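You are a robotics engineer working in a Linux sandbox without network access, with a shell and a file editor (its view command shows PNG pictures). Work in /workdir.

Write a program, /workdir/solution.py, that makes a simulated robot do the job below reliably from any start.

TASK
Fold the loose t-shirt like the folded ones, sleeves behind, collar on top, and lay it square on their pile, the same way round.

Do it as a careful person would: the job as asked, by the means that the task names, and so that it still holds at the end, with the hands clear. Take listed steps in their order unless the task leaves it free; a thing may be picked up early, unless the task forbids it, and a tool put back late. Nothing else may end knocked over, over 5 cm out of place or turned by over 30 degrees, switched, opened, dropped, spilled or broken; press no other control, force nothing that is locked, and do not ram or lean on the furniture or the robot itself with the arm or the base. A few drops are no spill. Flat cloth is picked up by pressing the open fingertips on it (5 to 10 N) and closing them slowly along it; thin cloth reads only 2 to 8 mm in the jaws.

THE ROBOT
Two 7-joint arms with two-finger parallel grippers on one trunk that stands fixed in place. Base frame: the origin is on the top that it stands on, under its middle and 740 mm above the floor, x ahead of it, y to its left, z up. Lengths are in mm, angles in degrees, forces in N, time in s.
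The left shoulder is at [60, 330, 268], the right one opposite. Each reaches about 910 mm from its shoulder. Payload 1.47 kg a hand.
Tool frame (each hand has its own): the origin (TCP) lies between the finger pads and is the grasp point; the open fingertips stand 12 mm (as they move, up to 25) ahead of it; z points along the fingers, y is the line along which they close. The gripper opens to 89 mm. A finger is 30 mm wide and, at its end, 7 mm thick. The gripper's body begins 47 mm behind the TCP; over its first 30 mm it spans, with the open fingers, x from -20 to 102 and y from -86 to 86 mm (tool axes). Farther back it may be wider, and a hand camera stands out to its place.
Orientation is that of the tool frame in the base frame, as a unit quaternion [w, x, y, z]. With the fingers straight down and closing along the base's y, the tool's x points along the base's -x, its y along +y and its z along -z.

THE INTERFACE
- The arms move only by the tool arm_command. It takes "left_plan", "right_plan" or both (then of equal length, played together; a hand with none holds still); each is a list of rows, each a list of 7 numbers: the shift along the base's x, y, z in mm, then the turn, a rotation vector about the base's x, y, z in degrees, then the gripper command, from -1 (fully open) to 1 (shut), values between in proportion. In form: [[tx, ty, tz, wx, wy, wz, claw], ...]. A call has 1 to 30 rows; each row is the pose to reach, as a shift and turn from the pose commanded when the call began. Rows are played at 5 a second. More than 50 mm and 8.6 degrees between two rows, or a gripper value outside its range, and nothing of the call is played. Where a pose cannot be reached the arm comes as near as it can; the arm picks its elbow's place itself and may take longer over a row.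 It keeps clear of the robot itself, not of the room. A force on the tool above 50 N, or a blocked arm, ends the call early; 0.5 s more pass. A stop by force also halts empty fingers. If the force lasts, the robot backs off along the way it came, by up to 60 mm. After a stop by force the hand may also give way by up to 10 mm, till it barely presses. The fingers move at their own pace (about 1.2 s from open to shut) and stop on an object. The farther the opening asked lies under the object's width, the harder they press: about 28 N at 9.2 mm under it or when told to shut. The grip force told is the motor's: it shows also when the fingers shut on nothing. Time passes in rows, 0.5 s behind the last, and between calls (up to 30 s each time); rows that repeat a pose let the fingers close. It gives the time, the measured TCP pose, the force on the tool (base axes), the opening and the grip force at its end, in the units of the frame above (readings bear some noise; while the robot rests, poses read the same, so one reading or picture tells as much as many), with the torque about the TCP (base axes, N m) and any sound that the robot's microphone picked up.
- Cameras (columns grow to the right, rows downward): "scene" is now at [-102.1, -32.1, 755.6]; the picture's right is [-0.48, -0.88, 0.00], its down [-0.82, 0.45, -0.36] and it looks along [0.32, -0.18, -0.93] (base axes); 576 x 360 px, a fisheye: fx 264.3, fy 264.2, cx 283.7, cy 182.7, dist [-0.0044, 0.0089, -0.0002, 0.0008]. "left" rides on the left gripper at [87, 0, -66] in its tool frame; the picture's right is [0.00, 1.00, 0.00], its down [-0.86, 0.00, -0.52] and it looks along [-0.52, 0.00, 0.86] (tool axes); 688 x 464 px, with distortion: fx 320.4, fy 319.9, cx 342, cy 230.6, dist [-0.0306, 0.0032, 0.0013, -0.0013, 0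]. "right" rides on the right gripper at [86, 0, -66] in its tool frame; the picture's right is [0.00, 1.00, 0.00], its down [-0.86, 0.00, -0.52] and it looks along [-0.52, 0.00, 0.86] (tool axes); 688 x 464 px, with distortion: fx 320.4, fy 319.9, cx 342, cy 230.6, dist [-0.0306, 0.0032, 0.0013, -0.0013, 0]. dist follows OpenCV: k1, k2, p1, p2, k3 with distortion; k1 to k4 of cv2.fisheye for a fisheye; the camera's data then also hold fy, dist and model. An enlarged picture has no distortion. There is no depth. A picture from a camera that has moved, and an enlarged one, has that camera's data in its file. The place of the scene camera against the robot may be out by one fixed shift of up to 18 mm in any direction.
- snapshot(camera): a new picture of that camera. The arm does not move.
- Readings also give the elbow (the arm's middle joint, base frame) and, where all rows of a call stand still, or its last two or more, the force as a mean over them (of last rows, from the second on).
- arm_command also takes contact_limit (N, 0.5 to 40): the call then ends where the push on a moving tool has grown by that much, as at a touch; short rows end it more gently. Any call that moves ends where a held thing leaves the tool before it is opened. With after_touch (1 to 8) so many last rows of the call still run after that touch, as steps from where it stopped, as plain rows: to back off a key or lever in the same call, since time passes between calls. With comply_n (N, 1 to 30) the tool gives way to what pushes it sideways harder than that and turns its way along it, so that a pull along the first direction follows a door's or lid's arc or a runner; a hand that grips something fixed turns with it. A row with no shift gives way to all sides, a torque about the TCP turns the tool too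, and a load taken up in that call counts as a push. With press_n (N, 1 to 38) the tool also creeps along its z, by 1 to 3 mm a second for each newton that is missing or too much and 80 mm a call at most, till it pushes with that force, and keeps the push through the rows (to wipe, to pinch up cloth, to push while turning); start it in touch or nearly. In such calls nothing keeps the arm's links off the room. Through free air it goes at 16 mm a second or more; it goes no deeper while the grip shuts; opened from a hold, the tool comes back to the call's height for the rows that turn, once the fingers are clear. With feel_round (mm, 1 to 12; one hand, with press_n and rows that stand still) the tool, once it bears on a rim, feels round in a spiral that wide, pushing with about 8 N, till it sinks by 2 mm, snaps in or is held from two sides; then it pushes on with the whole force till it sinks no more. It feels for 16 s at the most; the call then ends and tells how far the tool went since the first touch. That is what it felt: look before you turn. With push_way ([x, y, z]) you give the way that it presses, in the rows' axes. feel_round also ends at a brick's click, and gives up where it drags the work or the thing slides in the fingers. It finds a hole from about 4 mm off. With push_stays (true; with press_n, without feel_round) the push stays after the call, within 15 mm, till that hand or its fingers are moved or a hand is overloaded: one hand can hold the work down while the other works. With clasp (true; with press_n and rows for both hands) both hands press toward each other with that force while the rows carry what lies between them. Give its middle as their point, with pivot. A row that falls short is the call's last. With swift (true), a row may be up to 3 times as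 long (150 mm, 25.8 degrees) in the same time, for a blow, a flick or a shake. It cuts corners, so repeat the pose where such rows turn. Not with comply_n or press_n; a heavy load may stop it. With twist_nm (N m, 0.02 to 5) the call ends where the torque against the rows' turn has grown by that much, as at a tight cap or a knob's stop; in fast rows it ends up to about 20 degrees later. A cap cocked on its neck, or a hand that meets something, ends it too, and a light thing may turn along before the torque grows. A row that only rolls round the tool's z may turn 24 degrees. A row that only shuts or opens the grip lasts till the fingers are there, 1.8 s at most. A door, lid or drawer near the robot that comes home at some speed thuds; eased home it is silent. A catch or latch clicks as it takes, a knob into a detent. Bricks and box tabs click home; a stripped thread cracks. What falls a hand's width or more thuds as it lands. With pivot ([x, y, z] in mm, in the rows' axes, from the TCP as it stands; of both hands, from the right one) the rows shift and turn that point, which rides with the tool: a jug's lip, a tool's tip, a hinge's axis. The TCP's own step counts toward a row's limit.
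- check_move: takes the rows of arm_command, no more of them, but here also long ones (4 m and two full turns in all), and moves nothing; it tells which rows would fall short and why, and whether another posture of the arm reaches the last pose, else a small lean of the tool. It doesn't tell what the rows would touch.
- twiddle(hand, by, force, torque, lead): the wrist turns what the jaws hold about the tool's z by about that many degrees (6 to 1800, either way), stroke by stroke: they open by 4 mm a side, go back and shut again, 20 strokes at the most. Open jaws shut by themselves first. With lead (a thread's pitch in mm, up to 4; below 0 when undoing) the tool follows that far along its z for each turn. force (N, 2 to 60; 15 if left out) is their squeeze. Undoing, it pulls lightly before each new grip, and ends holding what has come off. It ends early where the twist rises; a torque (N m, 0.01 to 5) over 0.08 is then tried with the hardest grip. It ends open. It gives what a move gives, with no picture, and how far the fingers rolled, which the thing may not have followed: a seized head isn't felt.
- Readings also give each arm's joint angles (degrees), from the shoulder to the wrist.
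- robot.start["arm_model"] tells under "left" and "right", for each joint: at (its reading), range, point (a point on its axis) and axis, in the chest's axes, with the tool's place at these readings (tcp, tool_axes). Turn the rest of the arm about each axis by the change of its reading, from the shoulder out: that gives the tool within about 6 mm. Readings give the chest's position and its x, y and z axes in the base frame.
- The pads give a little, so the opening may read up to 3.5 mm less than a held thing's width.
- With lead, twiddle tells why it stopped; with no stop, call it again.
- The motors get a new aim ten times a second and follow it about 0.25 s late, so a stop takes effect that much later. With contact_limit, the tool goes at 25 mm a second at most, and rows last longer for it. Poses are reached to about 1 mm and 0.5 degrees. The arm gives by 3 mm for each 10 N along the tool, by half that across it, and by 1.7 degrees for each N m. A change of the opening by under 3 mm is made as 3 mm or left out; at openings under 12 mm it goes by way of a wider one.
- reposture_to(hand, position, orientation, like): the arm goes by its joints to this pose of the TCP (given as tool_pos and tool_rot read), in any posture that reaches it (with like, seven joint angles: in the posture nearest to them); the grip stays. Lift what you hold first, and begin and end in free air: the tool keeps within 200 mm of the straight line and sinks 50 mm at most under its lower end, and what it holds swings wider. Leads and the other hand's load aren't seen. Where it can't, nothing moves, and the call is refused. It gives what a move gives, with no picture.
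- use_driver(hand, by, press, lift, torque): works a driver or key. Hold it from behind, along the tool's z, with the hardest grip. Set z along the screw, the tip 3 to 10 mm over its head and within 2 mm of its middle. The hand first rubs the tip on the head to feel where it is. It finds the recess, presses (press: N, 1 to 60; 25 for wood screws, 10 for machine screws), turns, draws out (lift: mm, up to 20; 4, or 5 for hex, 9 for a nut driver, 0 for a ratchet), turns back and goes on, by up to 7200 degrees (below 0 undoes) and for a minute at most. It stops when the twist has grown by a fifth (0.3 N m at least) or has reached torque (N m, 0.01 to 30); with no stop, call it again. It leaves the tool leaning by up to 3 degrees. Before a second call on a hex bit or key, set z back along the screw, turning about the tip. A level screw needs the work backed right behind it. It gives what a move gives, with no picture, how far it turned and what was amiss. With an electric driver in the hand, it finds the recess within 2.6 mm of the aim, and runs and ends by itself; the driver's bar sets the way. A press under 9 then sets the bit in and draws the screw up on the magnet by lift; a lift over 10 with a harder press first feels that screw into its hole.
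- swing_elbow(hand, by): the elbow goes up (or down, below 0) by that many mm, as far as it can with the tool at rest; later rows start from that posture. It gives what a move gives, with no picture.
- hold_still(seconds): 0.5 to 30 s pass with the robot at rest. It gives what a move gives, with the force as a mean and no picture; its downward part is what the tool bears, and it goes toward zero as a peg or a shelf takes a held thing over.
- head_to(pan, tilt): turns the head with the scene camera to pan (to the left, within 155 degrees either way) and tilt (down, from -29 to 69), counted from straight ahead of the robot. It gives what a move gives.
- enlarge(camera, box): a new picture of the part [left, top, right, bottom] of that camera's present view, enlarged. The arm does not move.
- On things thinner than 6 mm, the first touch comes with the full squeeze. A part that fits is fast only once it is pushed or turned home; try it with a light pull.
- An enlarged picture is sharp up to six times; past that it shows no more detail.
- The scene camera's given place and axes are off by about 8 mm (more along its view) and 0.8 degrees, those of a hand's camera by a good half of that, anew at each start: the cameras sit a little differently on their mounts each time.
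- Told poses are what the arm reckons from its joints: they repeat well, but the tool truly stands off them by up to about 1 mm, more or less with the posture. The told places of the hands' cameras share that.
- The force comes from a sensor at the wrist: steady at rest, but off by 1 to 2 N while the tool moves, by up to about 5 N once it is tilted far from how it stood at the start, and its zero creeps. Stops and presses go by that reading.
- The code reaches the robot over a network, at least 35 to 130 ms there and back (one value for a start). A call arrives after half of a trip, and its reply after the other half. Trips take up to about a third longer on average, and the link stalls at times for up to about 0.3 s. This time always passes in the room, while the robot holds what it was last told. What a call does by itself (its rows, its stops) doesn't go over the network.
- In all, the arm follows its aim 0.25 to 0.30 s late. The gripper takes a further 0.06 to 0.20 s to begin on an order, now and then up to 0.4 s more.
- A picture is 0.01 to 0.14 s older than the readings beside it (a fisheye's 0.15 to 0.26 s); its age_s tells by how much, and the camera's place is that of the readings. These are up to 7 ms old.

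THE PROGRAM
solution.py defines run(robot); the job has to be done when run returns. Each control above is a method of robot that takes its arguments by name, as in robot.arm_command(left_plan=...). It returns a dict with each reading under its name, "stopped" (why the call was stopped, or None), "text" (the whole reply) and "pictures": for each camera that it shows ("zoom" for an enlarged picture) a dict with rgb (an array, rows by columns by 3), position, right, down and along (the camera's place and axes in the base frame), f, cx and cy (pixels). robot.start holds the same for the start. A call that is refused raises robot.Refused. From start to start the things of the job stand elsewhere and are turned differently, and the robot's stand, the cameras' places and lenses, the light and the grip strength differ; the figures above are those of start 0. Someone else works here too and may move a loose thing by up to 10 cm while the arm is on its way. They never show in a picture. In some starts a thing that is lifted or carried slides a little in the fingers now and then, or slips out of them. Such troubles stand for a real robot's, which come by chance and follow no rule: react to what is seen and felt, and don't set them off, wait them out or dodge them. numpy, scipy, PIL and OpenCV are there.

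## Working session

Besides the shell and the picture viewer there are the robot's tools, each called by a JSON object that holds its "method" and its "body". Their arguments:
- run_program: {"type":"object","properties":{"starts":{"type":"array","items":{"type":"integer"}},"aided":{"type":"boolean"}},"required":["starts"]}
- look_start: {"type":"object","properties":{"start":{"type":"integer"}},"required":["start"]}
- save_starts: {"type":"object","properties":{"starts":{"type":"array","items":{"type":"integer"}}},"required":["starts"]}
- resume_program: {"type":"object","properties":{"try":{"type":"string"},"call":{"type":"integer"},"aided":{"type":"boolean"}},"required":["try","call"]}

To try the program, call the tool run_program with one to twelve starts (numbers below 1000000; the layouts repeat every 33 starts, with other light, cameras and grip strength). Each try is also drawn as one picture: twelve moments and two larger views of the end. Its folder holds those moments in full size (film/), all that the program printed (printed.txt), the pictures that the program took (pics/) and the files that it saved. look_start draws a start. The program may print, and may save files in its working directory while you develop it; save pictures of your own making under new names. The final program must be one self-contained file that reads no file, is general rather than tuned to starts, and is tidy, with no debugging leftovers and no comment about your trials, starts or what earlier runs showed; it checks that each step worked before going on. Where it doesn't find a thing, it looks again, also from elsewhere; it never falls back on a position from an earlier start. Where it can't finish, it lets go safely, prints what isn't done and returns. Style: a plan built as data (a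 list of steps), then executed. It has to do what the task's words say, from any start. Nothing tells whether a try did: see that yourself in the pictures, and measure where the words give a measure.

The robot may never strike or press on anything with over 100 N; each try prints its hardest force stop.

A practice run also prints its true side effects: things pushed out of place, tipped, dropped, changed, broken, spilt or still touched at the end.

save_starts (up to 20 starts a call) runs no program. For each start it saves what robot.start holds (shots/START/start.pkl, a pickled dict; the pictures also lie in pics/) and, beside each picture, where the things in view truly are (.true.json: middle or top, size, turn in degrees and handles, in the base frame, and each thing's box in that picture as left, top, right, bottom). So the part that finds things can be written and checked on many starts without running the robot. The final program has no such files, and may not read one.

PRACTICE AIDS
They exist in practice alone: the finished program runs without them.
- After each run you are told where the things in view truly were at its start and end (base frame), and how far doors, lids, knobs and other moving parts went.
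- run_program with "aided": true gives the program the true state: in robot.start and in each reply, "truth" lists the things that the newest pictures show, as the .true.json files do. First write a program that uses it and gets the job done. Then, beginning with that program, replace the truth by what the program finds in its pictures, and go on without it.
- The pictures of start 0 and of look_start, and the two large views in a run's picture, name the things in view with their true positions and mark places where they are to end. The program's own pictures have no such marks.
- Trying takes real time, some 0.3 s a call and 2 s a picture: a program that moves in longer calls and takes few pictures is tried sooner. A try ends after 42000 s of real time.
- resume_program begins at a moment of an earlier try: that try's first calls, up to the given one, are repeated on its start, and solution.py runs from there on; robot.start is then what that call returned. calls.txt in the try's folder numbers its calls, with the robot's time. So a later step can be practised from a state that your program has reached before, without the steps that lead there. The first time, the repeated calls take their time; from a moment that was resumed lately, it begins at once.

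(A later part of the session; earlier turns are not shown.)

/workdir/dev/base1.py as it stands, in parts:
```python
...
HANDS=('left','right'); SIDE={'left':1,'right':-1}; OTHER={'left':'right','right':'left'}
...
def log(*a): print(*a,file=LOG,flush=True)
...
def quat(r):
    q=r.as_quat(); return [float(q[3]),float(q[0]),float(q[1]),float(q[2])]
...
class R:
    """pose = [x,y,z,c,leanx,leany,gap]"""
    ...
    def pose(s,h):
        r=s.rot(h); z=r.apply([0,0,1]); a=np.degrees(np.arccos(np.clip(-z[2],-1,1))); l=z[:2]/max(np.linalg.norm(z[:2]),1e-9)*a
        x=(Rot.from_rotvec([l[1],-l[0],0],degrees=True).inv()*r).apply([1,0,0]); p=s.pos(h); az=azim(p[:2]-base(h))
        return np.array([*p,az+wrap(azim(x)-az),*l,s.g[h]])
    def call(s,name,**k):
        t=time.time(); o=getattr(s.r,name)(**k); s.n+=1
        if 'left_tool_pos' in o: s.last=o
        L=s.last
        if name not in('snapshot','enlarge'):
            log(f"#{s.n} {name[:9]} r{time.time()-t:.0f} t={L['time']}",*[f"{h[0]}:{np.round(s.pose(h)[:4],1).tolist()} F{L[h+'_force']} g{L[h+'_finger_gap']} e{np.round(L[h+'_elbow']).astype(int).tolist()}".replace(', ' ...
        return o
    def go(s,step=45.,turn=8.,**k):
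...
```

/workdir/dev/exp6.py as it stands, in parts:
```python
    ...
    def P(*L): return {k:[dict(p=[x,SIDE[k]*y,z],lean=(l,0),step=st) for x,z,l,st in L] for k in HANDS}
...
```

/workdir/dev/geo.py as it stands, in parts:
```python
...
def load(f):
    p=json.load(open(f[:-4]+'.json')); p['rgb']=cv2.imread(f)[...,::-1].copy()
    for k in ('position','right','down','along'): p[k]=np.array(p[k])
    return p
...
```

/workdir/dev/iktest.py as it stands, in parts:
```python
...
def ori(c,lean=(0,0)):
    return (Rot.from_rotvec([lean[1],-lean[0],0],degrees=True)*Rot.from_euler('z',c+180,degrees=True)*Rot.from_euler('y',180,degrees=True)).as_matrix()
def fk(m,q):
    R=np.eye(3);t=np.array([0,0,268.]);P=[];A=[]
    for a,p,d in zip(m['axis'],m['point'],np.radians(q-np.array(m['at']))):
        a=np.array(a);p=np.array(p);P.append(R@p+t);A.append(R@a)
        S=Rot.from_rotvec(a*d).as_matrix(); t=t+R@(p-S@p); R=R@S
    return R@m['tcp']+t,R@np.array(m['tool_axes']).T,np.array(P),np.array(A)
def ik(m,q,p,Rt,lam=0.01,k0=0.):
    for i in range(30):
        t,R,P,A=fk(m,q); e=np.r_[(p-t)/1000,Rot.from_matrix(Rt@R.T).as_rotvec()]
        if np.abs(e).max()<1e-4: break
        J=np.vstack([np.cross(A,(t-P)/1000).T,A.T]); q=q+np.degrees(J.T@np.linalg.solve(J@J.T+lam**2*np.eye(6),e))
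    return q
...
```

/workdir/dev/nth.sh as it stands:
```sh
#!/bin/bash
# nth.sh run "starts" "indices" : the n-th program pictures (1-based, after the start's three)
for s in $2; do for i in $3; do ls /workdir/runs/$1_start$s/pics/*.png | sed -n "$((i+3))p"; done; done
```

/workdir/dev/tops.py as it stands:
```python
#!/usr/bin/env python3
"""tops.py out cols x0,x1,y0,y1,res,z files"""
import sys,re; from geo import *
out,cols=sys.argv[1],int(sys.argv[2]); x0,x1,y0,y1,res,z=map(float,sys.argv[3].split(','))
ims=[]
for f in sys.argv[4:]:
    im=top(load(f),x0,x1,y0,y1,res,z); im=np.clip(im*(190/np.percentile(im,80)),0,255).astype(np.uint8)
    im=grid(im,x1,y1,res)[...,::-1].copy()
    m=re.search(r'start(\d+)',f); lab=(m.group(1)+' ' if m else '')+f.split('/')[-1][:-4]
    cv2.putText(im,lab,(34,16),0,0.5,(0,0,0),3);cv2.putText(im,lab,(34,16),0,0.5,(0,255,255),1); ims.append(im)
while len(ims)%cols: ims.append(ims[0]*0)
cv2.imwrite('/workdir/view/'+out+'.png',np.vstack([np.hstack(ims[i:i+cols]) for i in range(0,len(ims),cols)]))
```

View /workdir/view/e6c.png

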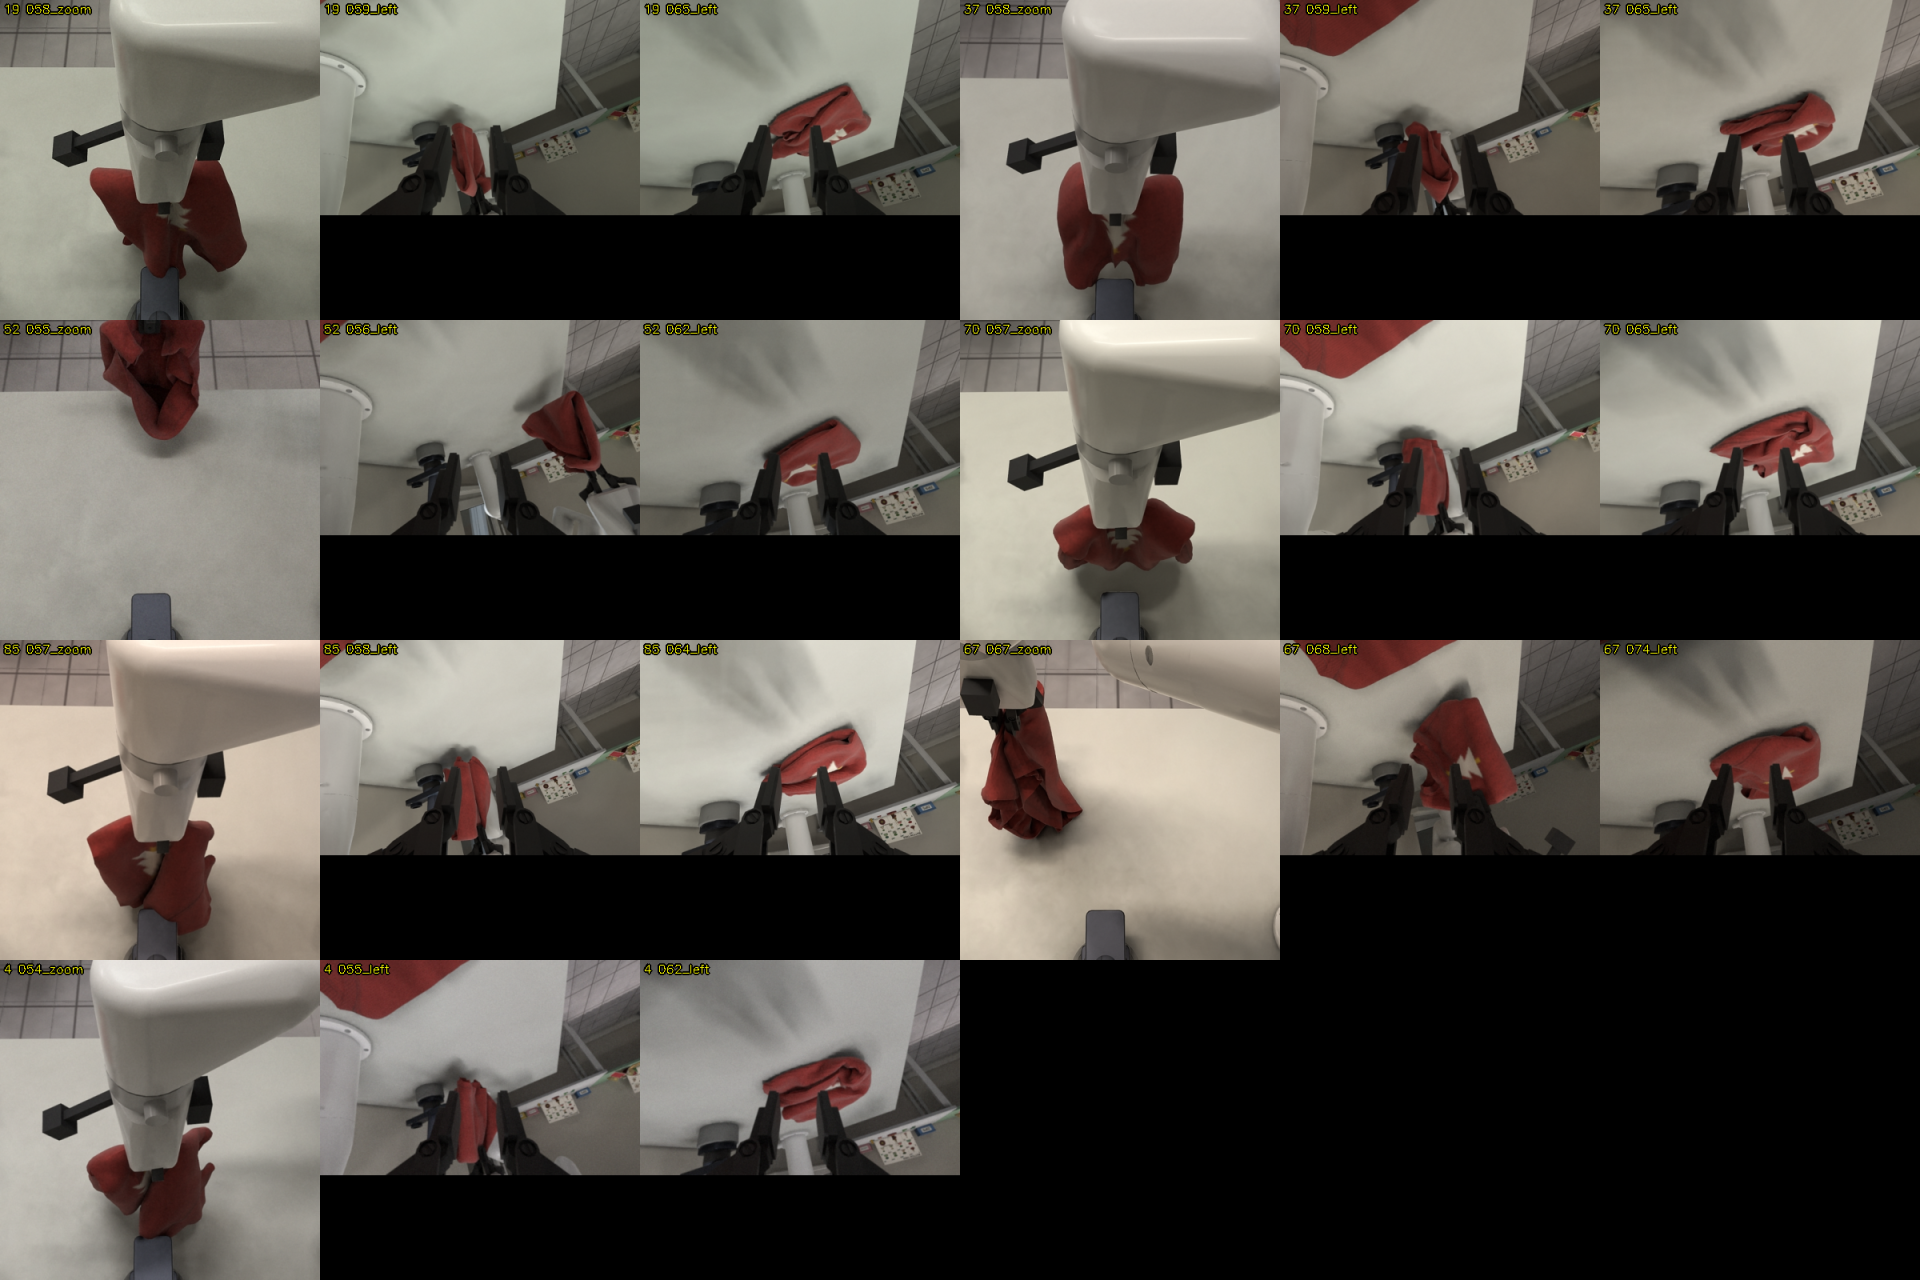

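```bash
cd /workdir/dev; cat > lay.py <<'E'
import json,glob,numpy as np
EDGE={0:465,1:520,2:510,3:520,4:495,6:505,9:440,11:460,12:475,13:470,14:480,15:450,16:510,17:530,18:520,19:515,20:490,24:510,26:535,27:465,28:520,29:460,30:520,31:545,32:505,5:640,7:590,8:650,10:650,21:650,22:650,23:650}
def truth(s):
    T={}
    for f in sorted(glob.glob(f'/workdir/shots/{s}/pics/*.true.json')):
        j=json.load(open(f)); j=j if isinstance(j,list) else j.get('things',j)
        for t in j:
            if 'neck' in t: T['tee']=t
            elif 'folded' in t['name']: T['top' if t['centre'][2]>20 else 'low']=t
    return T
E
python3 - <<'E'
import sys; sys.path.insert(0,'/workdir/dev')
from lay import *; from geo import *
import cv2
print(truth(0))
ims=[]
for s in sorted(EDGE,key=lambda s:truth(s)['top']['centre'][1]):
    T=truth(s); p=load(f'/workdir/shots/{s}/pics/000_scene.png'); res=5
    im=top(p,-300,720,-800,800,res)[...,::-1].copy()
    f=lambda x,y:(int((800-y)/res),int((720-x)/res))
    t=T['top']; a=np.radians(t['yaw']); u=np.array([np.cos(a),np.sin(a)]); v=np.array([-u[1],u[0]]); c=np.array(t['centre'][:2])
    cv2.polylines(im,[np.array([f(*(c+u*i*94.5+v*j*114.5)) for i,j in((1,1),(1,-1),(-1,-1),(-1,1))])],True,(0,255,0),1)
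    cv2.line(im,f(*c),f(*(c+v*114)),(0,255,255),2)
    for y,r in((330,63),(-330,63),(0,40)): cv2.circle(im,f(60 if y else 0,y),r//res,(255,0,0),1)
    cv2.line(im,f(EDGE[s],800),f(EDGE[s],-800),(255,255,0),1); cv2.line(im,f(EDGE[s]-700,800),f(EDGE[s]-700,-800),(255,255,0),1)
    cv2.putText(im,f"{s} {c.astype(int)} {t['yaw']:.0f}",(3,14),0,.45,(0,0,0),3);cv2.putText(im,f"{s} {c.astype(int)} {t['yaw']:.0f}",(3,14),0,.45,(0,255,255),1); ims.append(im)
while len(ims)%5: ims.append(ims[0]*0)
cv2.imwrite('/workdir/view/lay.png',np.vstack([np.hstack(ims[i:i+5]) for i in range(0,len(ims),5)]))
E
```

```text
{'tee': {'name': 'embroidered red t-shirt', 'centre': [293.0, -61.0, 26.0], 'corners': [[349.0, 24.0, 23.0], [181.0, 12.0, 7.0], [278.0, -175.0, 8.0], [409.0, -78.0, 6.0]], 'top_z': 73.0, 'own_corners': [[275.0, -58.0, 1.0], [318.0, -109.0, 1.0], [345.0, -141.0, 5.0], [216.0, 0.0, 1.0]], 'lies_open': 0.24, 'neck': [313.0, -175.0, 1.0], 'box': [200, 128, 267, 201]}, 'top': {'name': 'folded red t-shirt', 'centre': [274.0, 341.0, 31.0], 'size': [189.0, 229.0, 21.0], 'yaw': 103.0, 'tilt': 0, 'foot_top_z': [21.0, 42.0], 'box': [96, 180, 161, 264]}, 'low': {'name': 'folded red t-shirt', 'centre': [275.0, 331.0, 10.0], 'size': [189.0, 229.0, 21.0], 'yaw': 100.0, 'tilt': 0, 'foot_top_z': [-2.0, 22.0], 'box': [128, 180, 162, 258]}}
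```

View /workdir/view/lay.png

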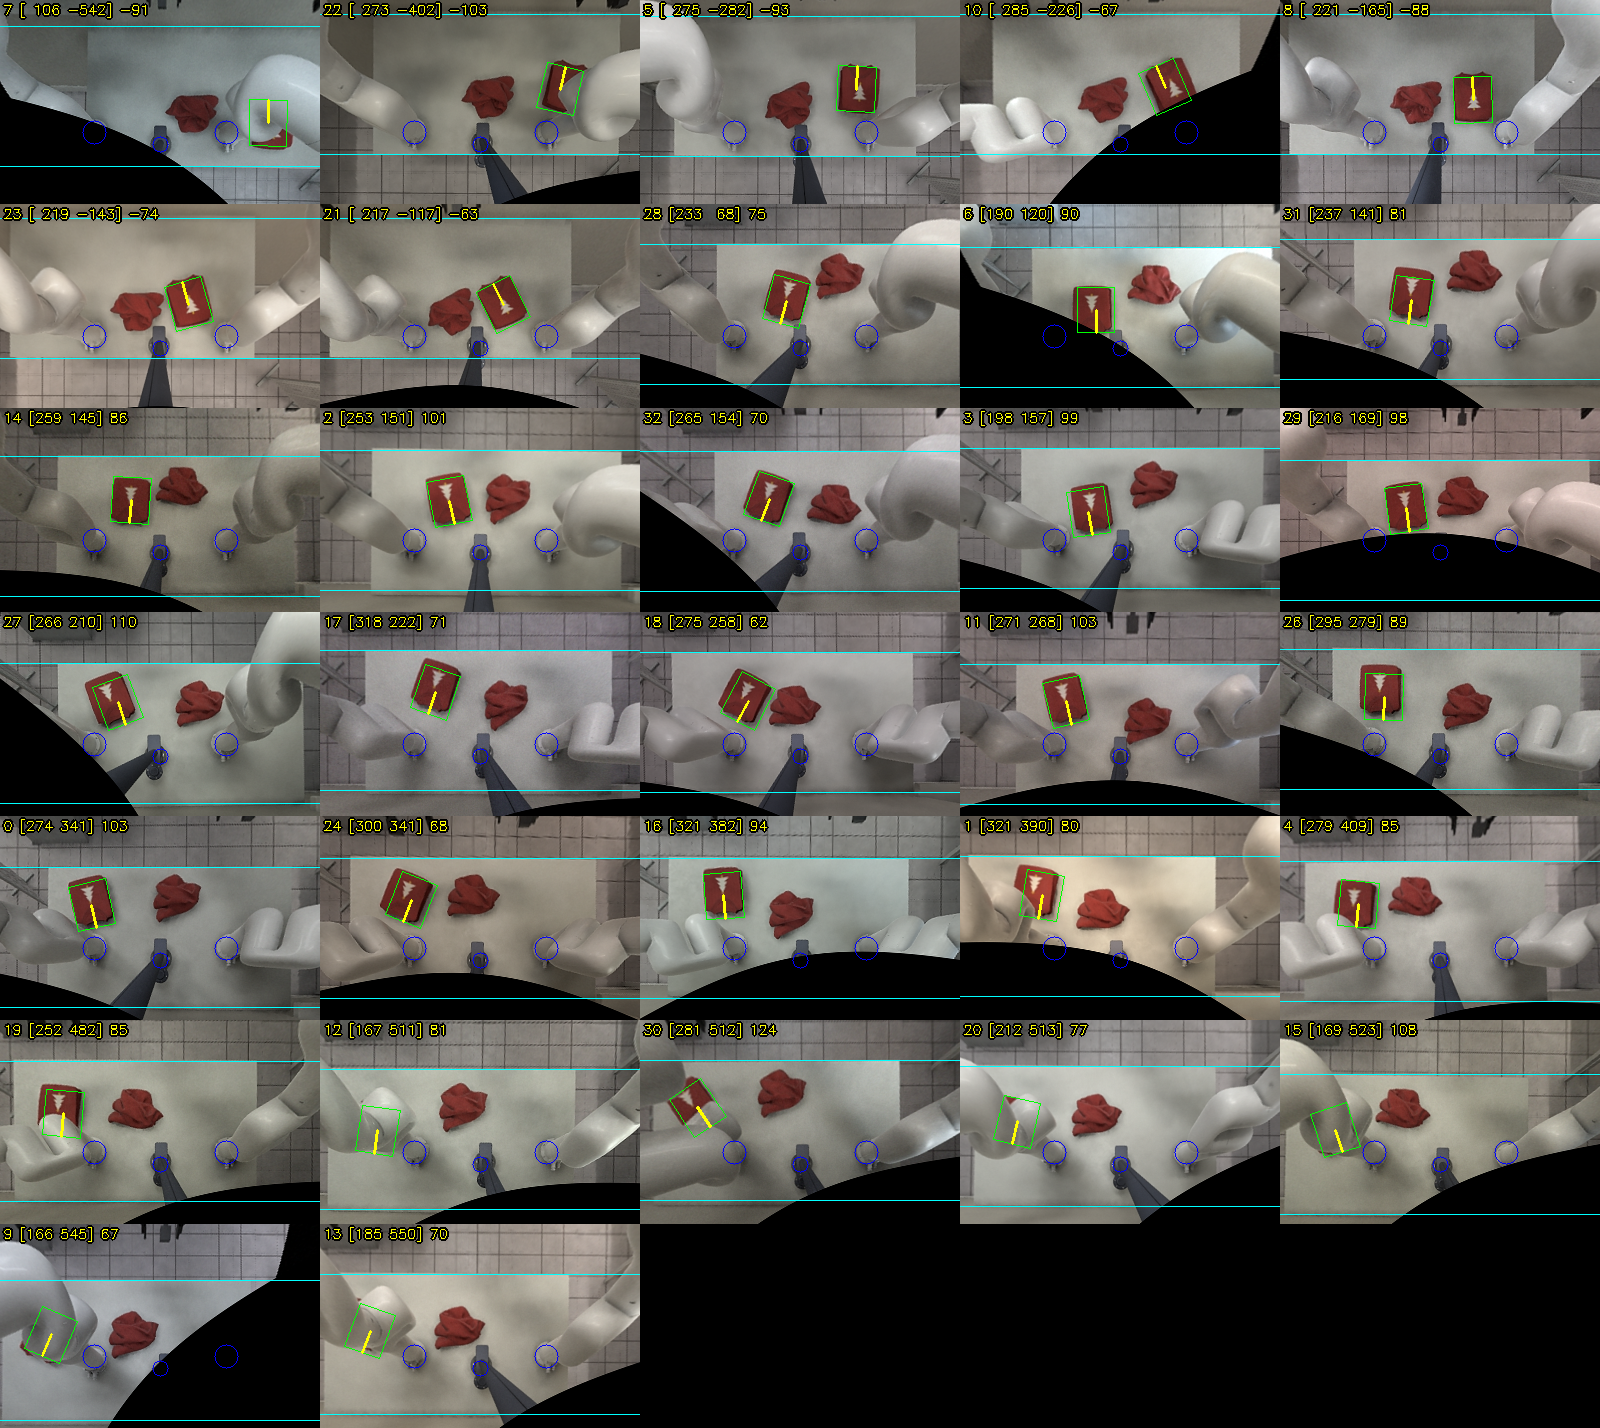

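```bash
cd /workdir/dev; S="19 52 85 4 37 70 1 67 30 63 24 57"; python3 tops.py e6d 4 130,530,-300,260,1.4,10 $(bash nth.sh 011 "$S" 3) $(bash nth.sh 011 "$S" 4)
```

```text
(no output)
```

View /workdir/view/e6d.png

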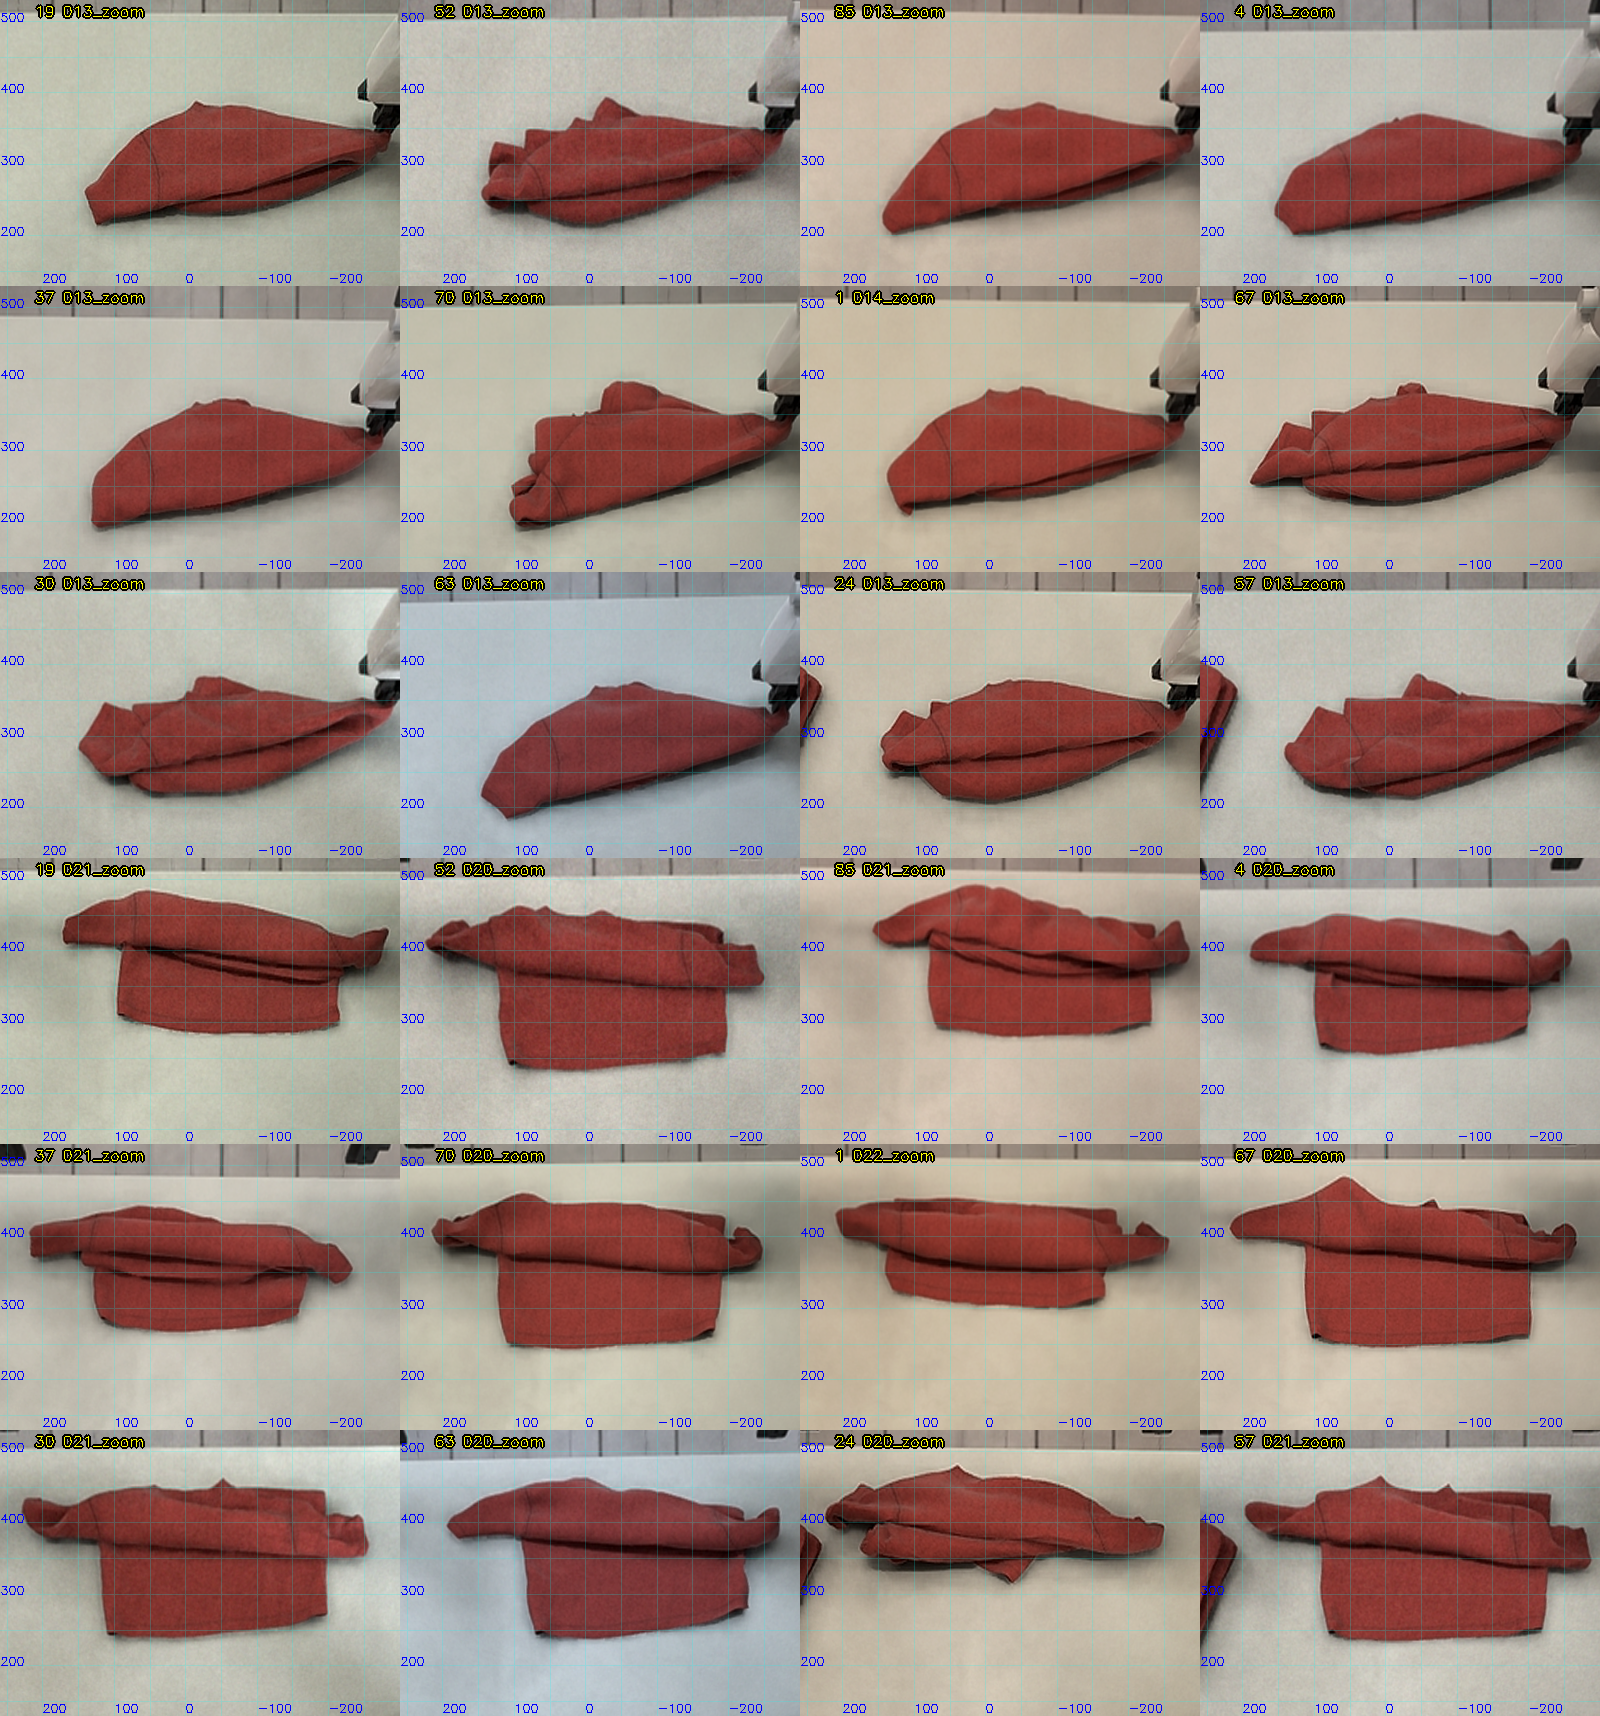

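```bash
cd /workdir; cat dev/iktest.py; head -c 1500 runs/011_start1/calls.txt; ls runs/011_start1 runs/011_start1/film; python3 - <<'E'
import pickle
s=pickle.load(open('/workdir/shots/1/start.pkl','rb'))
print(s.keys()); print(s['arm_model']['right']); print(s['text'][:3000])
E
```

```text
import pickle,numpy as np,sys
from scipy.spatial.transform import Rotation as Rot
np.set_printoptions(precision=1,suppress=True,linewidth=150)
def ori(c,lean=(0,0)):
    return (Rot.from_rotvec([lean[1],-lean[0],0],degrees=True)*Rot.from_euler('z',c+180,degrees=True)*Rot.from_euler('y',180,degrees=True)).as_matrix()
def fk(m,q):
    R=np.eye(3);t=np.array([0,0,268.]);P=[];A=[]
    for a,p,d in zip(m['axis'],m['point'],np.radians(q-np.array(m['at']))):
        a=np.array(a);p=np.array(p);P.append(R@p+t);A.append(R@a)
        S=Rot.from_rotvec(a*d).as_matrix(); t=t+R@(p-S@p); R=R@S
    return R@m['tcp']+t,R@np.array(m['tool_axes']).T,np.array(P),np.array(A)
def ik(m,q,p,Rt,lam=0.01,k0=0.):
    for i in range(30):
        t,R,P,A=fk(m,q); e=np.r_[(p-t)/1000,Rot.from_matrix(Rt@R.T).as_rotvec()]
        if np.abs(e).max()<1e-4: break
        J=np.vstack([np.cross(A,(t-P)/1000).T,A.T]); q=q+np.degrees(J.T@np.linalg.solve(J@J.T+lam**2*np.eye(6),e))
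    return q
if __name__=='__main__':
    d=pickle.load(open('shots/11/start.pkl','rb'))
    for h in ('left','right'):
        t,R,P,A=fk(d['arm_model'][h],np.zeros(7)); print(t,R.tolist(),P,A,sep='\n')
    m=d['arm_model']['right']
    L=np.array([np.cos(np.radians(150)),np.sin(np.radians(150))])*40
    W=[([340,-560,330,-40,0,0],[-39.3,-22.8,-0.1,122.5,0,80.1,.6]),([330,-200,200,-30,*L],[-17.7,-6.0,24.2,130.6,24.5,89.9,27.7]),([370,-500,100,0,0,0],[-31.0,-9.6,2.1,150.8,0.8,38.7,-29.6]),([370,-500,25,0,0,0],None),
    ([400,-330,120,0,0,0],[-14.9,-15.6,15.4,152.4,5.9,42.8,-4.3]),([300,-330,120,0,0,0],[-10.3,-41.0,12.2,169.8,10.2,50.9,-7.5]),([300,-330,200,0,0,0],[-12.2,-49.0,10.6,160.0,8.6,68.6,-8.2]),([340,-330,380,0,0,0],[-13.5,-37.6,8.4,124.1,5.1,93.1,-6.3]),([200,-100,380,0,0,0],[-6.3,-54.7,33.4,123.4,27.3,104.5,22.0]),([202,-101,190,0,0,0],[0.1,-59.4,47.5,153.4,40.6,79.8,20.5]),([300,200,120,0,0,0],[-64.4,-53.6,109.6,93.3,52.8,73.3,35.6]),([400,-330,120,0,0,0],[-61.8,-29.8,62.1,149.6,33.8,51.5,-25.2])]
    q=np.array(W[0][1])
    for (a,qa),(b,qb) in zip(W,W[1:]):
        a=np.array(a,float);b=np.array(b,float)
        if qa: q=np.array(qa)
        for s in np.linspace(0,1,20):
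            w=a+(b-a)*s; q=ik(m,q,w[:3],ori(w[3],w[4:]))
        print(q,qb,fk(m,q)[2][3])
1 1.3 s head_to
2 4.6 s reposture_to
3 8.7 s reposture_to
4 8.8 s enlarge
5 13.8 s arm_command
6 19.4 s arm_command
7 24.0 s arm_command
8 24.1 s snapshot
9 28.5 s arm_command
10 28.6 s enlarge
11 34.9 s arm_command
12 37.0 s arm_command
13 40.0 s arm_command
14 46.5 s arm_command
15 46.6 s enlarge
16 52.4 s arm_command
17 54.8 s arm_command
18 57.7 s arm_command
19 57.8 s enlarge
20 63.0 s arm_command
21 64.8 s arm_command
22 67.2 s arm_command
23 67.3 s enlarge
24 69.1 s arm_command
25 70.6 s arm_command
26 73.6 s arm_command
27 75.1 s arm_command
28 79.0 s arm_command
29 80.5 s arm_command
30 83.5 s arm_command
31 87.2 s arm_command
32 87.2 s enlarge
33 89.9 s arm_command
34 91.3 s arm_command
35 93.1 s arm_command
36 95.9 s arm_command
37 96.0 s enlarge
38 100.3 s arm_command
39 103.1 s arm_command
40 106.4 s arm_command
41 106.5 s enlarge
42 106.6 s snapshot
43 111.8 s arm_command
44 115.4 s arm_command
45 115.5 s enlarge
46 117.9 s arm_command
47 117.9 s snapshot
runs/011_start1:
calls.txt
film
film.png
log.txt
pics
printed.txt
solution.py

runs/011_start1/film:
00_0s.png
01_14s.png
02_19s.png
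03_35s.png
04_47s.png
05_58s.png
06_63s.png
07_75s.png
08_87s.png
09_100s.png
10_106s.png
11_118s.png
dict_keys(['stopped', 'text', 'time', 'left_tool_pos', 'left_tool_rot', 'left_force', 'left_wrist_torque', 'left_finger_gap', 'left_finger_force', 'left_joint angles', 'left_elbow', 'right_tool_pos', 'right_tool_rot', 'right_force', 'right_wrist_torque', 'right_finger_gap', 'right_finger_force', 'right_joint angles', 'right_elbow', 'chest position', 'chest axes', 'head pan, tilt', 'pictures', 'arm_model'])
{'at': [31.3, 10.07, 9.96, 84.66, -1.73, 85.38, -138.76], 'range': [[-175.0, 175.0], [-116.0, 118.0], [-175.0, 175.0], [-3.0, 181.0], [-175.0, 175.0], [-95.0, 178.0], [-175.0, 175.0]], 'point': [[60.0, -330.0, 0.0], [60.0, -330.0, 0.0], [103.8, -303.4, 288.5], [142.6, -269.2, 279.5], [405.5, -41.8, 329.3], [405.5, -41.8, 329.3], [462.7, 8.4, 232.4]], 'axis': [[0.0, 0.0, 1.0], [-0.5195, 0.8545, 0.0], [0.1495, 0.0909, 0.9846], [-0.6571, 0.7532, 0.0303], [0.7495, 0.6571, -0.08], [-0.6592, 0.7519, 0.0001], [0.0004, 0.0005, -1.0]], 'slides': [False, False, False, False, False, False, False], 'tcp': [462.7, 8.4, 82.6], 'tool_axes': [[-1.0, 0.0, -0.0004], [0.0, 1.0, 0.0005], [0.0004, 0.0005, -1.0]]}
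time: 0.0
left_tool_pos: [434.5, 477.9, 342.8]
left_tool_rot: [0.0, 0.0, 1.0, -0.001]
left_force: [0.0, 0.0, 0.0]
left_wrist_torque: [0.0, 0.0, 0.0]
left_finger_gap: 88.8
left_finger_force: 0.0
left_joint angles: [-71.9, -20.8, 41.4, 113.0, 13.7, 83.2, 145.9]
left_elbow: [71.9, 255.1, 556.0]
right_tool_pos: [462.6, 8.3, 350.5]
right_tool_rot: [0.0, 0.0, 1.0, 0.0]
right_force: [0.0, 0.0, 0.0]
right_wrist_torque: [0.0, 0.0, 0.0]
right_finger_gap: 88.8
right_finger_force: 0.0
right_joint angles: [31.3, 10.1, 10.0, 84.7, -1.7, 85.4, -138.8]
right_elbow: [143.1, -269.3, 547.0]
chest position: [-0.1, 0.1, 268.0]
chest axes: [[1.0, 0.0, 0.0], [0.0, 1.0, 0.0], [0.0, 0.0, 1.0]]
head pan, tilt: [-17.6, 46.7]
```

```bash
cd /workdir; cat > /tmp/t.py <<'E'
import sys; sys.path.insert(0,'dev')
from iktest import *
m=pickle.load(open('shots/1/start.pkl','rb'))['arm_model']['right']
q=np.array([80,-35,-50,128,-27,80,0.]); a=np.array([400,-260,330,0,0,0.]); q=ik(m,q,a[:3],ori(0))
W=[([163,176,110,126,0,0],None),([163,176,27,126,0,0],(51,-148,503)),([193,176,177,126,0,0],None),([330,120,480,0,0,0],(127,-164,506)),([330,170,430,0,0,0],None),([330,-260,60,0,0,0],(61,-492,518)),([330,-182,380,90,0,0],(132,-524,482)),
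([230,-183,350,90,0,0],None),([400,-183,190,90,0,0],None),([410,-183,50,90,0,0],None),([410,-183,200,90,0,0],(162,-529,464)),([333,-150,70,-47,0,0],None),([333,-150,26,-47,0,0],(108,-316,561)),([350,-140,450,-45,0,0],(86,-443,542)),
([560,-140,420,-45,0,0],None),([560,-140,200,-45,0,0],None),([450,-140,80,-45,0,0],None),([290,-140,60,-45,-12,0],None),([130,-140,40,-45,-25,0],(-98,-245,506)),([130,-135,50,-45,-25,0],(-112,-260,501))]
for b,e in W:
    b=np.array(b,float)
    for s in np.linspace(0,1,20):
        w=a+(b-a)*s; q=ik(m,q,w[:3],ori(w[3],w[4:]))
    a=b; P=fk(m,q)[2]; print(b,q,P[3],e,'wrist',P[5])
E
python3 /tmp/t.py
```

```text
[163. 176. 110. 126.   0.   0.] [110.4  20.4 -34.1 115.3  15.1  48.5 -58.1] [  37.8 -185.7  527.5] None wrist [134.5 105.5 356.7]
[163. 176.  27. 126.   0.   0.] [106.5  30.1 -28.8 117.   23.   38.3 -63.4] [  31.3 -143.5  498.3] (51, -148, 503) wrist [128.1 108.5 273.7]
[193. 176. 177. 126.   0.   0.] [109.1  15.8 -36.9 109.3  11.1  58.4 -58.6] [  50.5 -206.1  538.5] None wrist [163.9 105.8 423.7]
[330. 120. 480.   0.   0.   0.] [ 82.9  31.4 -55.   38.5  29.2 118.8  47.3] [ 124.8 -158.3  502.4] (127, -164, 506) wrist [278.4  64.  726.7]
[330. 170. 430.   0.   0.   0.] [ 84.2  36.5 -53.7  40.6  31.2 112.4  49.6] [ 122.3 -136.   485.1] None wrist [280.7 112.  676.7]
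[ 330. -260.   60.    0.    0.    0.] [ 79.9 -48.2 -75.3 161.8 -61.7  55.   58.2] [  73.2 -545.3  473.3] (61, -492, 518) wrist [ 289.9 -324.8  306.8]
[ 330. -182.  380.   90.    0.    0.] [108.6 -56.6 -41.  117.6 -35.  107.7 -18.9] [ 163.9 -530.1  462.4] (132, -524, 482) wrist [ 305.5 -254.   626.7]
[ 230. -183.  350.   90.    0.    0.] [103.9 -64.4 -29.1 133.4 -27.2 106.   -7.7] [ 143.6 -561.2  436. ] None wrist [ 220.  -258.4  596.7]
[ 400. -183.  190.   90.    0.    0.] [109.3 -63.4 -66.9 135.4 -55.5  85.9 -21.1] [ 189.1 -552.7  417.6] None wrist [ 372.7 -254.   436.7]
[ 410. -183.   50.   90.    0.    0.] [114.9 -65.8 -90.5 140.9 -74.5  71.2 -16.9] [ 220.2 -550.6  387.7] None wrist [ 388.  -255.8  296.7]
[ 410. -183.  200.   90.    0.    0.] [110.3 -62.5 -66.8 132.7 -54.8  86.7 -22.3] [ 192.  -548.2  421.7] (162, -529, 464) wrist [ 381.3 -253.4  446.7]
[ 333. -150.   70.  -47.    0.    0.] [103.6 -29.7 -75.4 154.5 -44.5  43.1 113. ] [ 140.7 -447.9  529.2] None wrist [ 302.  -219.5  316.7]
[ 333. -150.   26.  -47.    0.    0.] [120.1 -22.1 -94.9 155.3 -46.2  31.2 113.6] [ 162.6 -402.6  537.9] (108, -316, 561) wrist [ 302.7 -219.8  272.8]
[ 350. -140.  450.  -45.    0.    0.] [ 99.3 -32.8 -41.2  99.2 -21.7 105.5 101.9] [ 114.5 -448.3  535.7] (86, -443, 542) wrist [ 308.4 -203.7  696.7]
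[ 560. -140.  420.  -45.    0.    0.] [ 157.3  -29.5 -109.7   62.7  -28.6  104.6   82.1] [ 226.3 -345.9  514.4] None wrist [ 499.3 -185.9  666.7]
[ 560. -140.  200.  -45.    0.    0.] [ 142.4  -31.4 -109.5  102.9  -31.8   68.8   87.5] [ 223.2 -393.   508.9] None wrist [ 503.8 -191.4  446.7]
[ 450. -140.   80.  -45.    0.    0.] [ 133.   -25.6 -106.4  133.6  -36.1   44.8   97.2] [ 192.4 -398.1  525.8] None wrist [ 403.4 -200.1  326.7]
[ 290. -140.   60.  -45.  -12.    0.] [110.1 -27.5 -79.2 153.6 -28.4  46.4 102. ] [ 151.9 -431.1  532.5] None wrist [ 300.7 -203.8  310. ]
[ 130. -140.   40.  -45.  -25.    0.] [109.  -35.5 -71.6 170.2 -22.6  44.  111. ] [ 158.2 -461.7  516.3] (-98, -245, 506) wrist [ 206.2 -209.5  276.7]
[ 130. -135.   50.  -45.  -25.    0.] [108.3 -37.2 -69.1 169.3 -21.9  46.4 112.4] [ 157.6 -468.6  512.8] (-112, -260, 501) wrist [ 207.7 -205.2  286. ]
```

View /workdir/runs/011_start1/film/06_63s.png

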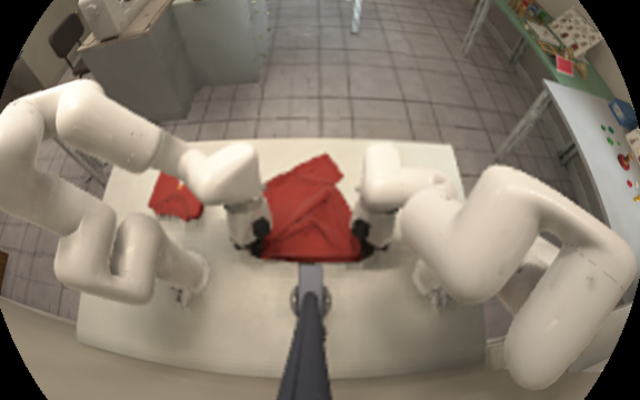

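```bash
cd /workdir; cat > dev/exp7.py <<'E'
def run(robot):
    r=R(robot); rng=np.random.default_rng(int(abs(robot.start['left_tool_pos'][0]*10)))
    r.call('head_to',pan=0,tilt=64)
    D=[]
    for like in ([80,-45,-60,128,-35,80,0],[-100,45,120,128,-35,80,0],[-70,65,100,128,-55,80,0]):
      for rep in range(2):
        for h,s in SIDE.items():
            try: r.call('reposture_to',hand=h,position=[400,s*260,330],orientation=quat(ori(0)),like=like)
            except robot.Refused as e: log('refused',e)
            r.stale[h]=1
            log(like,r.last[h+'_joint angles'])
        if rep==0: r.call('snapshot',camera='scene')
        for i in range(10):
            w=np.array([rng.uniform(200,520),rng.uniform(150,260),rng.uniform(130,430),rng.uniform(-40,40)])
            if i==4: w=None
            a={h:(r.pose(h),r.last[h+'_joint angles']) for h in HANDS}; t=r.last['time']; st=rng.choice([20,45])
            o=r.go(step=st,**{h:[dict(p=[w[0],s*w[1],w[2]],c=s*w[3]) if w is not None else dict(n=15)] for h,s in SIDE.items()})
            for h in HANDS: D.append((h,*a[h],r.pose(h),r.last[h+'_joint angles'],r.last['time']-t,st,o['stopped']))
    for by in (-40,60):
        log(r.last['right_joint angles'],r.last['right_elbow']); o=r.call('swing_elbow',hand='right',by=by); log(r.last['right_joint angles'],o['text'][:200])
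    pickle.dump((robot.start['arm_model'],D),open('kin.pkl','wb'))
E
cat dev/base1.py dev/exp7.py > solution.py
```

```text
(no output)
```

{"method": "run_program", "body": {"starts": [9,15,29], "aided": true}}

```text
start 9: the program ran to its end; ended at 175 s after 78 calls; force stops 0; side effects: none; picture: runs/012_start9/film.png
truly, at the start (base frame, mm): embroidered red t-shirt middle [182.0, 151.0, 26.0], its own corners (two of the hem, then the upper outer ends) [[163.0, 155.0, 1.0], [204.0, 102.0, 1.0], [230.0, 69.0, 5.0], [107.0, 216.0, 1.0]], the middle of its top edge [196.0, 37.0, 1.0], 24% lying open; folded red t-shirt middle [166.0, 545.0, 31.0], turned 67.0 degrees; folded red t-shirt middle [168.0, 537.0, 10.0], turned 65.0 degrees
truly, at the end (base frame, mm): embroidered red t-shirt middle [182.0, 151.0, 26.0], its own corners (two of the hem, then the upper outer ends) [[163.0, 155.0, 1.0], [204.0, 102.0, 1.0], [230.0, 69.0, 5.0], [107.0, 216.0, 1.0]], the middle of its top edge [196.0, 37.0, 1.0], 24% lying open

start 15: the program ran to its end; ended at 173 s after 78 calls; force stops 0; side effects: none; picture: runs/012_start15/film.png
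truly, at the start (base frame, mm): embroidered red t-shirt middle [274.0, 198.0, 26.0], its own corners (two of the hem, then the upper outer ends) [[260.0, 211.0, 1.0], [268.0, 144.0, 1.0], [275.0, 103.0, 5.0], [242.0, 291.0, 1.0]], the middle of its top edge [229.0, 92.0, 1.0], 24% lying open; folded red t-shirt middle [169.0, 523.0, 31.0], turned 108.0 degrees; folded red t-shirt middle [171.0, 517.0, 10.0], turned 105.0 degrees
truly, at the end (base frame, mm): embroidered red t-shirt middle [274.0, 198.0, 26.0], its own corners (two of the hem, then the upper outer ends) [[260.0, 211.0, 1.0], [268.0, 144.0, 1.0], [275.0, 103.0, 5.0], [242.0, 291.0, 1.0]], the middle of its top edge [229.0, 92.0, 1.0], 24% lying open

start 29: the program ran to its end; ended at 175 s after 78 calls; force stops 0; side effects: none; picture: runs/012_start29/film.png
truly, at the start (base frame, mm): embroidered red t-shirt middle [256.0, -93.0, 26.0], its own corners (two of the hem, then the upper outer ends) [[240.0, -84.0, 1.0], [264.0, -146.0, 1.0], [280.0, -185.0, 5.0], [203.0, -10.0, 1.0]], the middle of its top edge [239.0, -207.0, 1.0], 24% lying open; folded red t-shirt middle [216.0, 169.0, 31.0], turned 98.0 degrees; folded red t-shirt middle [216.0, 161.0, 10.0], turned 96.0 degrees
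truly, at the end (base frame, mm): embroidered red t-shirt middle [256.0, -93.0, 26.0], its own corners (two of the hem, then the upper outer ends) [[240.0, -84.0, 1.0], [264.0, -146.0, 1.0], [280.0, -185.0, 5.0], [203.0, -10.0, 1.0]], the middle of its top edge [239.0, -207.0, 1.0], 24% lying open; folded red t-shirt middle [216.0, 169.0, 31.0], turned 98.0 degrees; folded red t-shirt middle [216.0, 161.0, 10.0], turned 96.0 degrees
```

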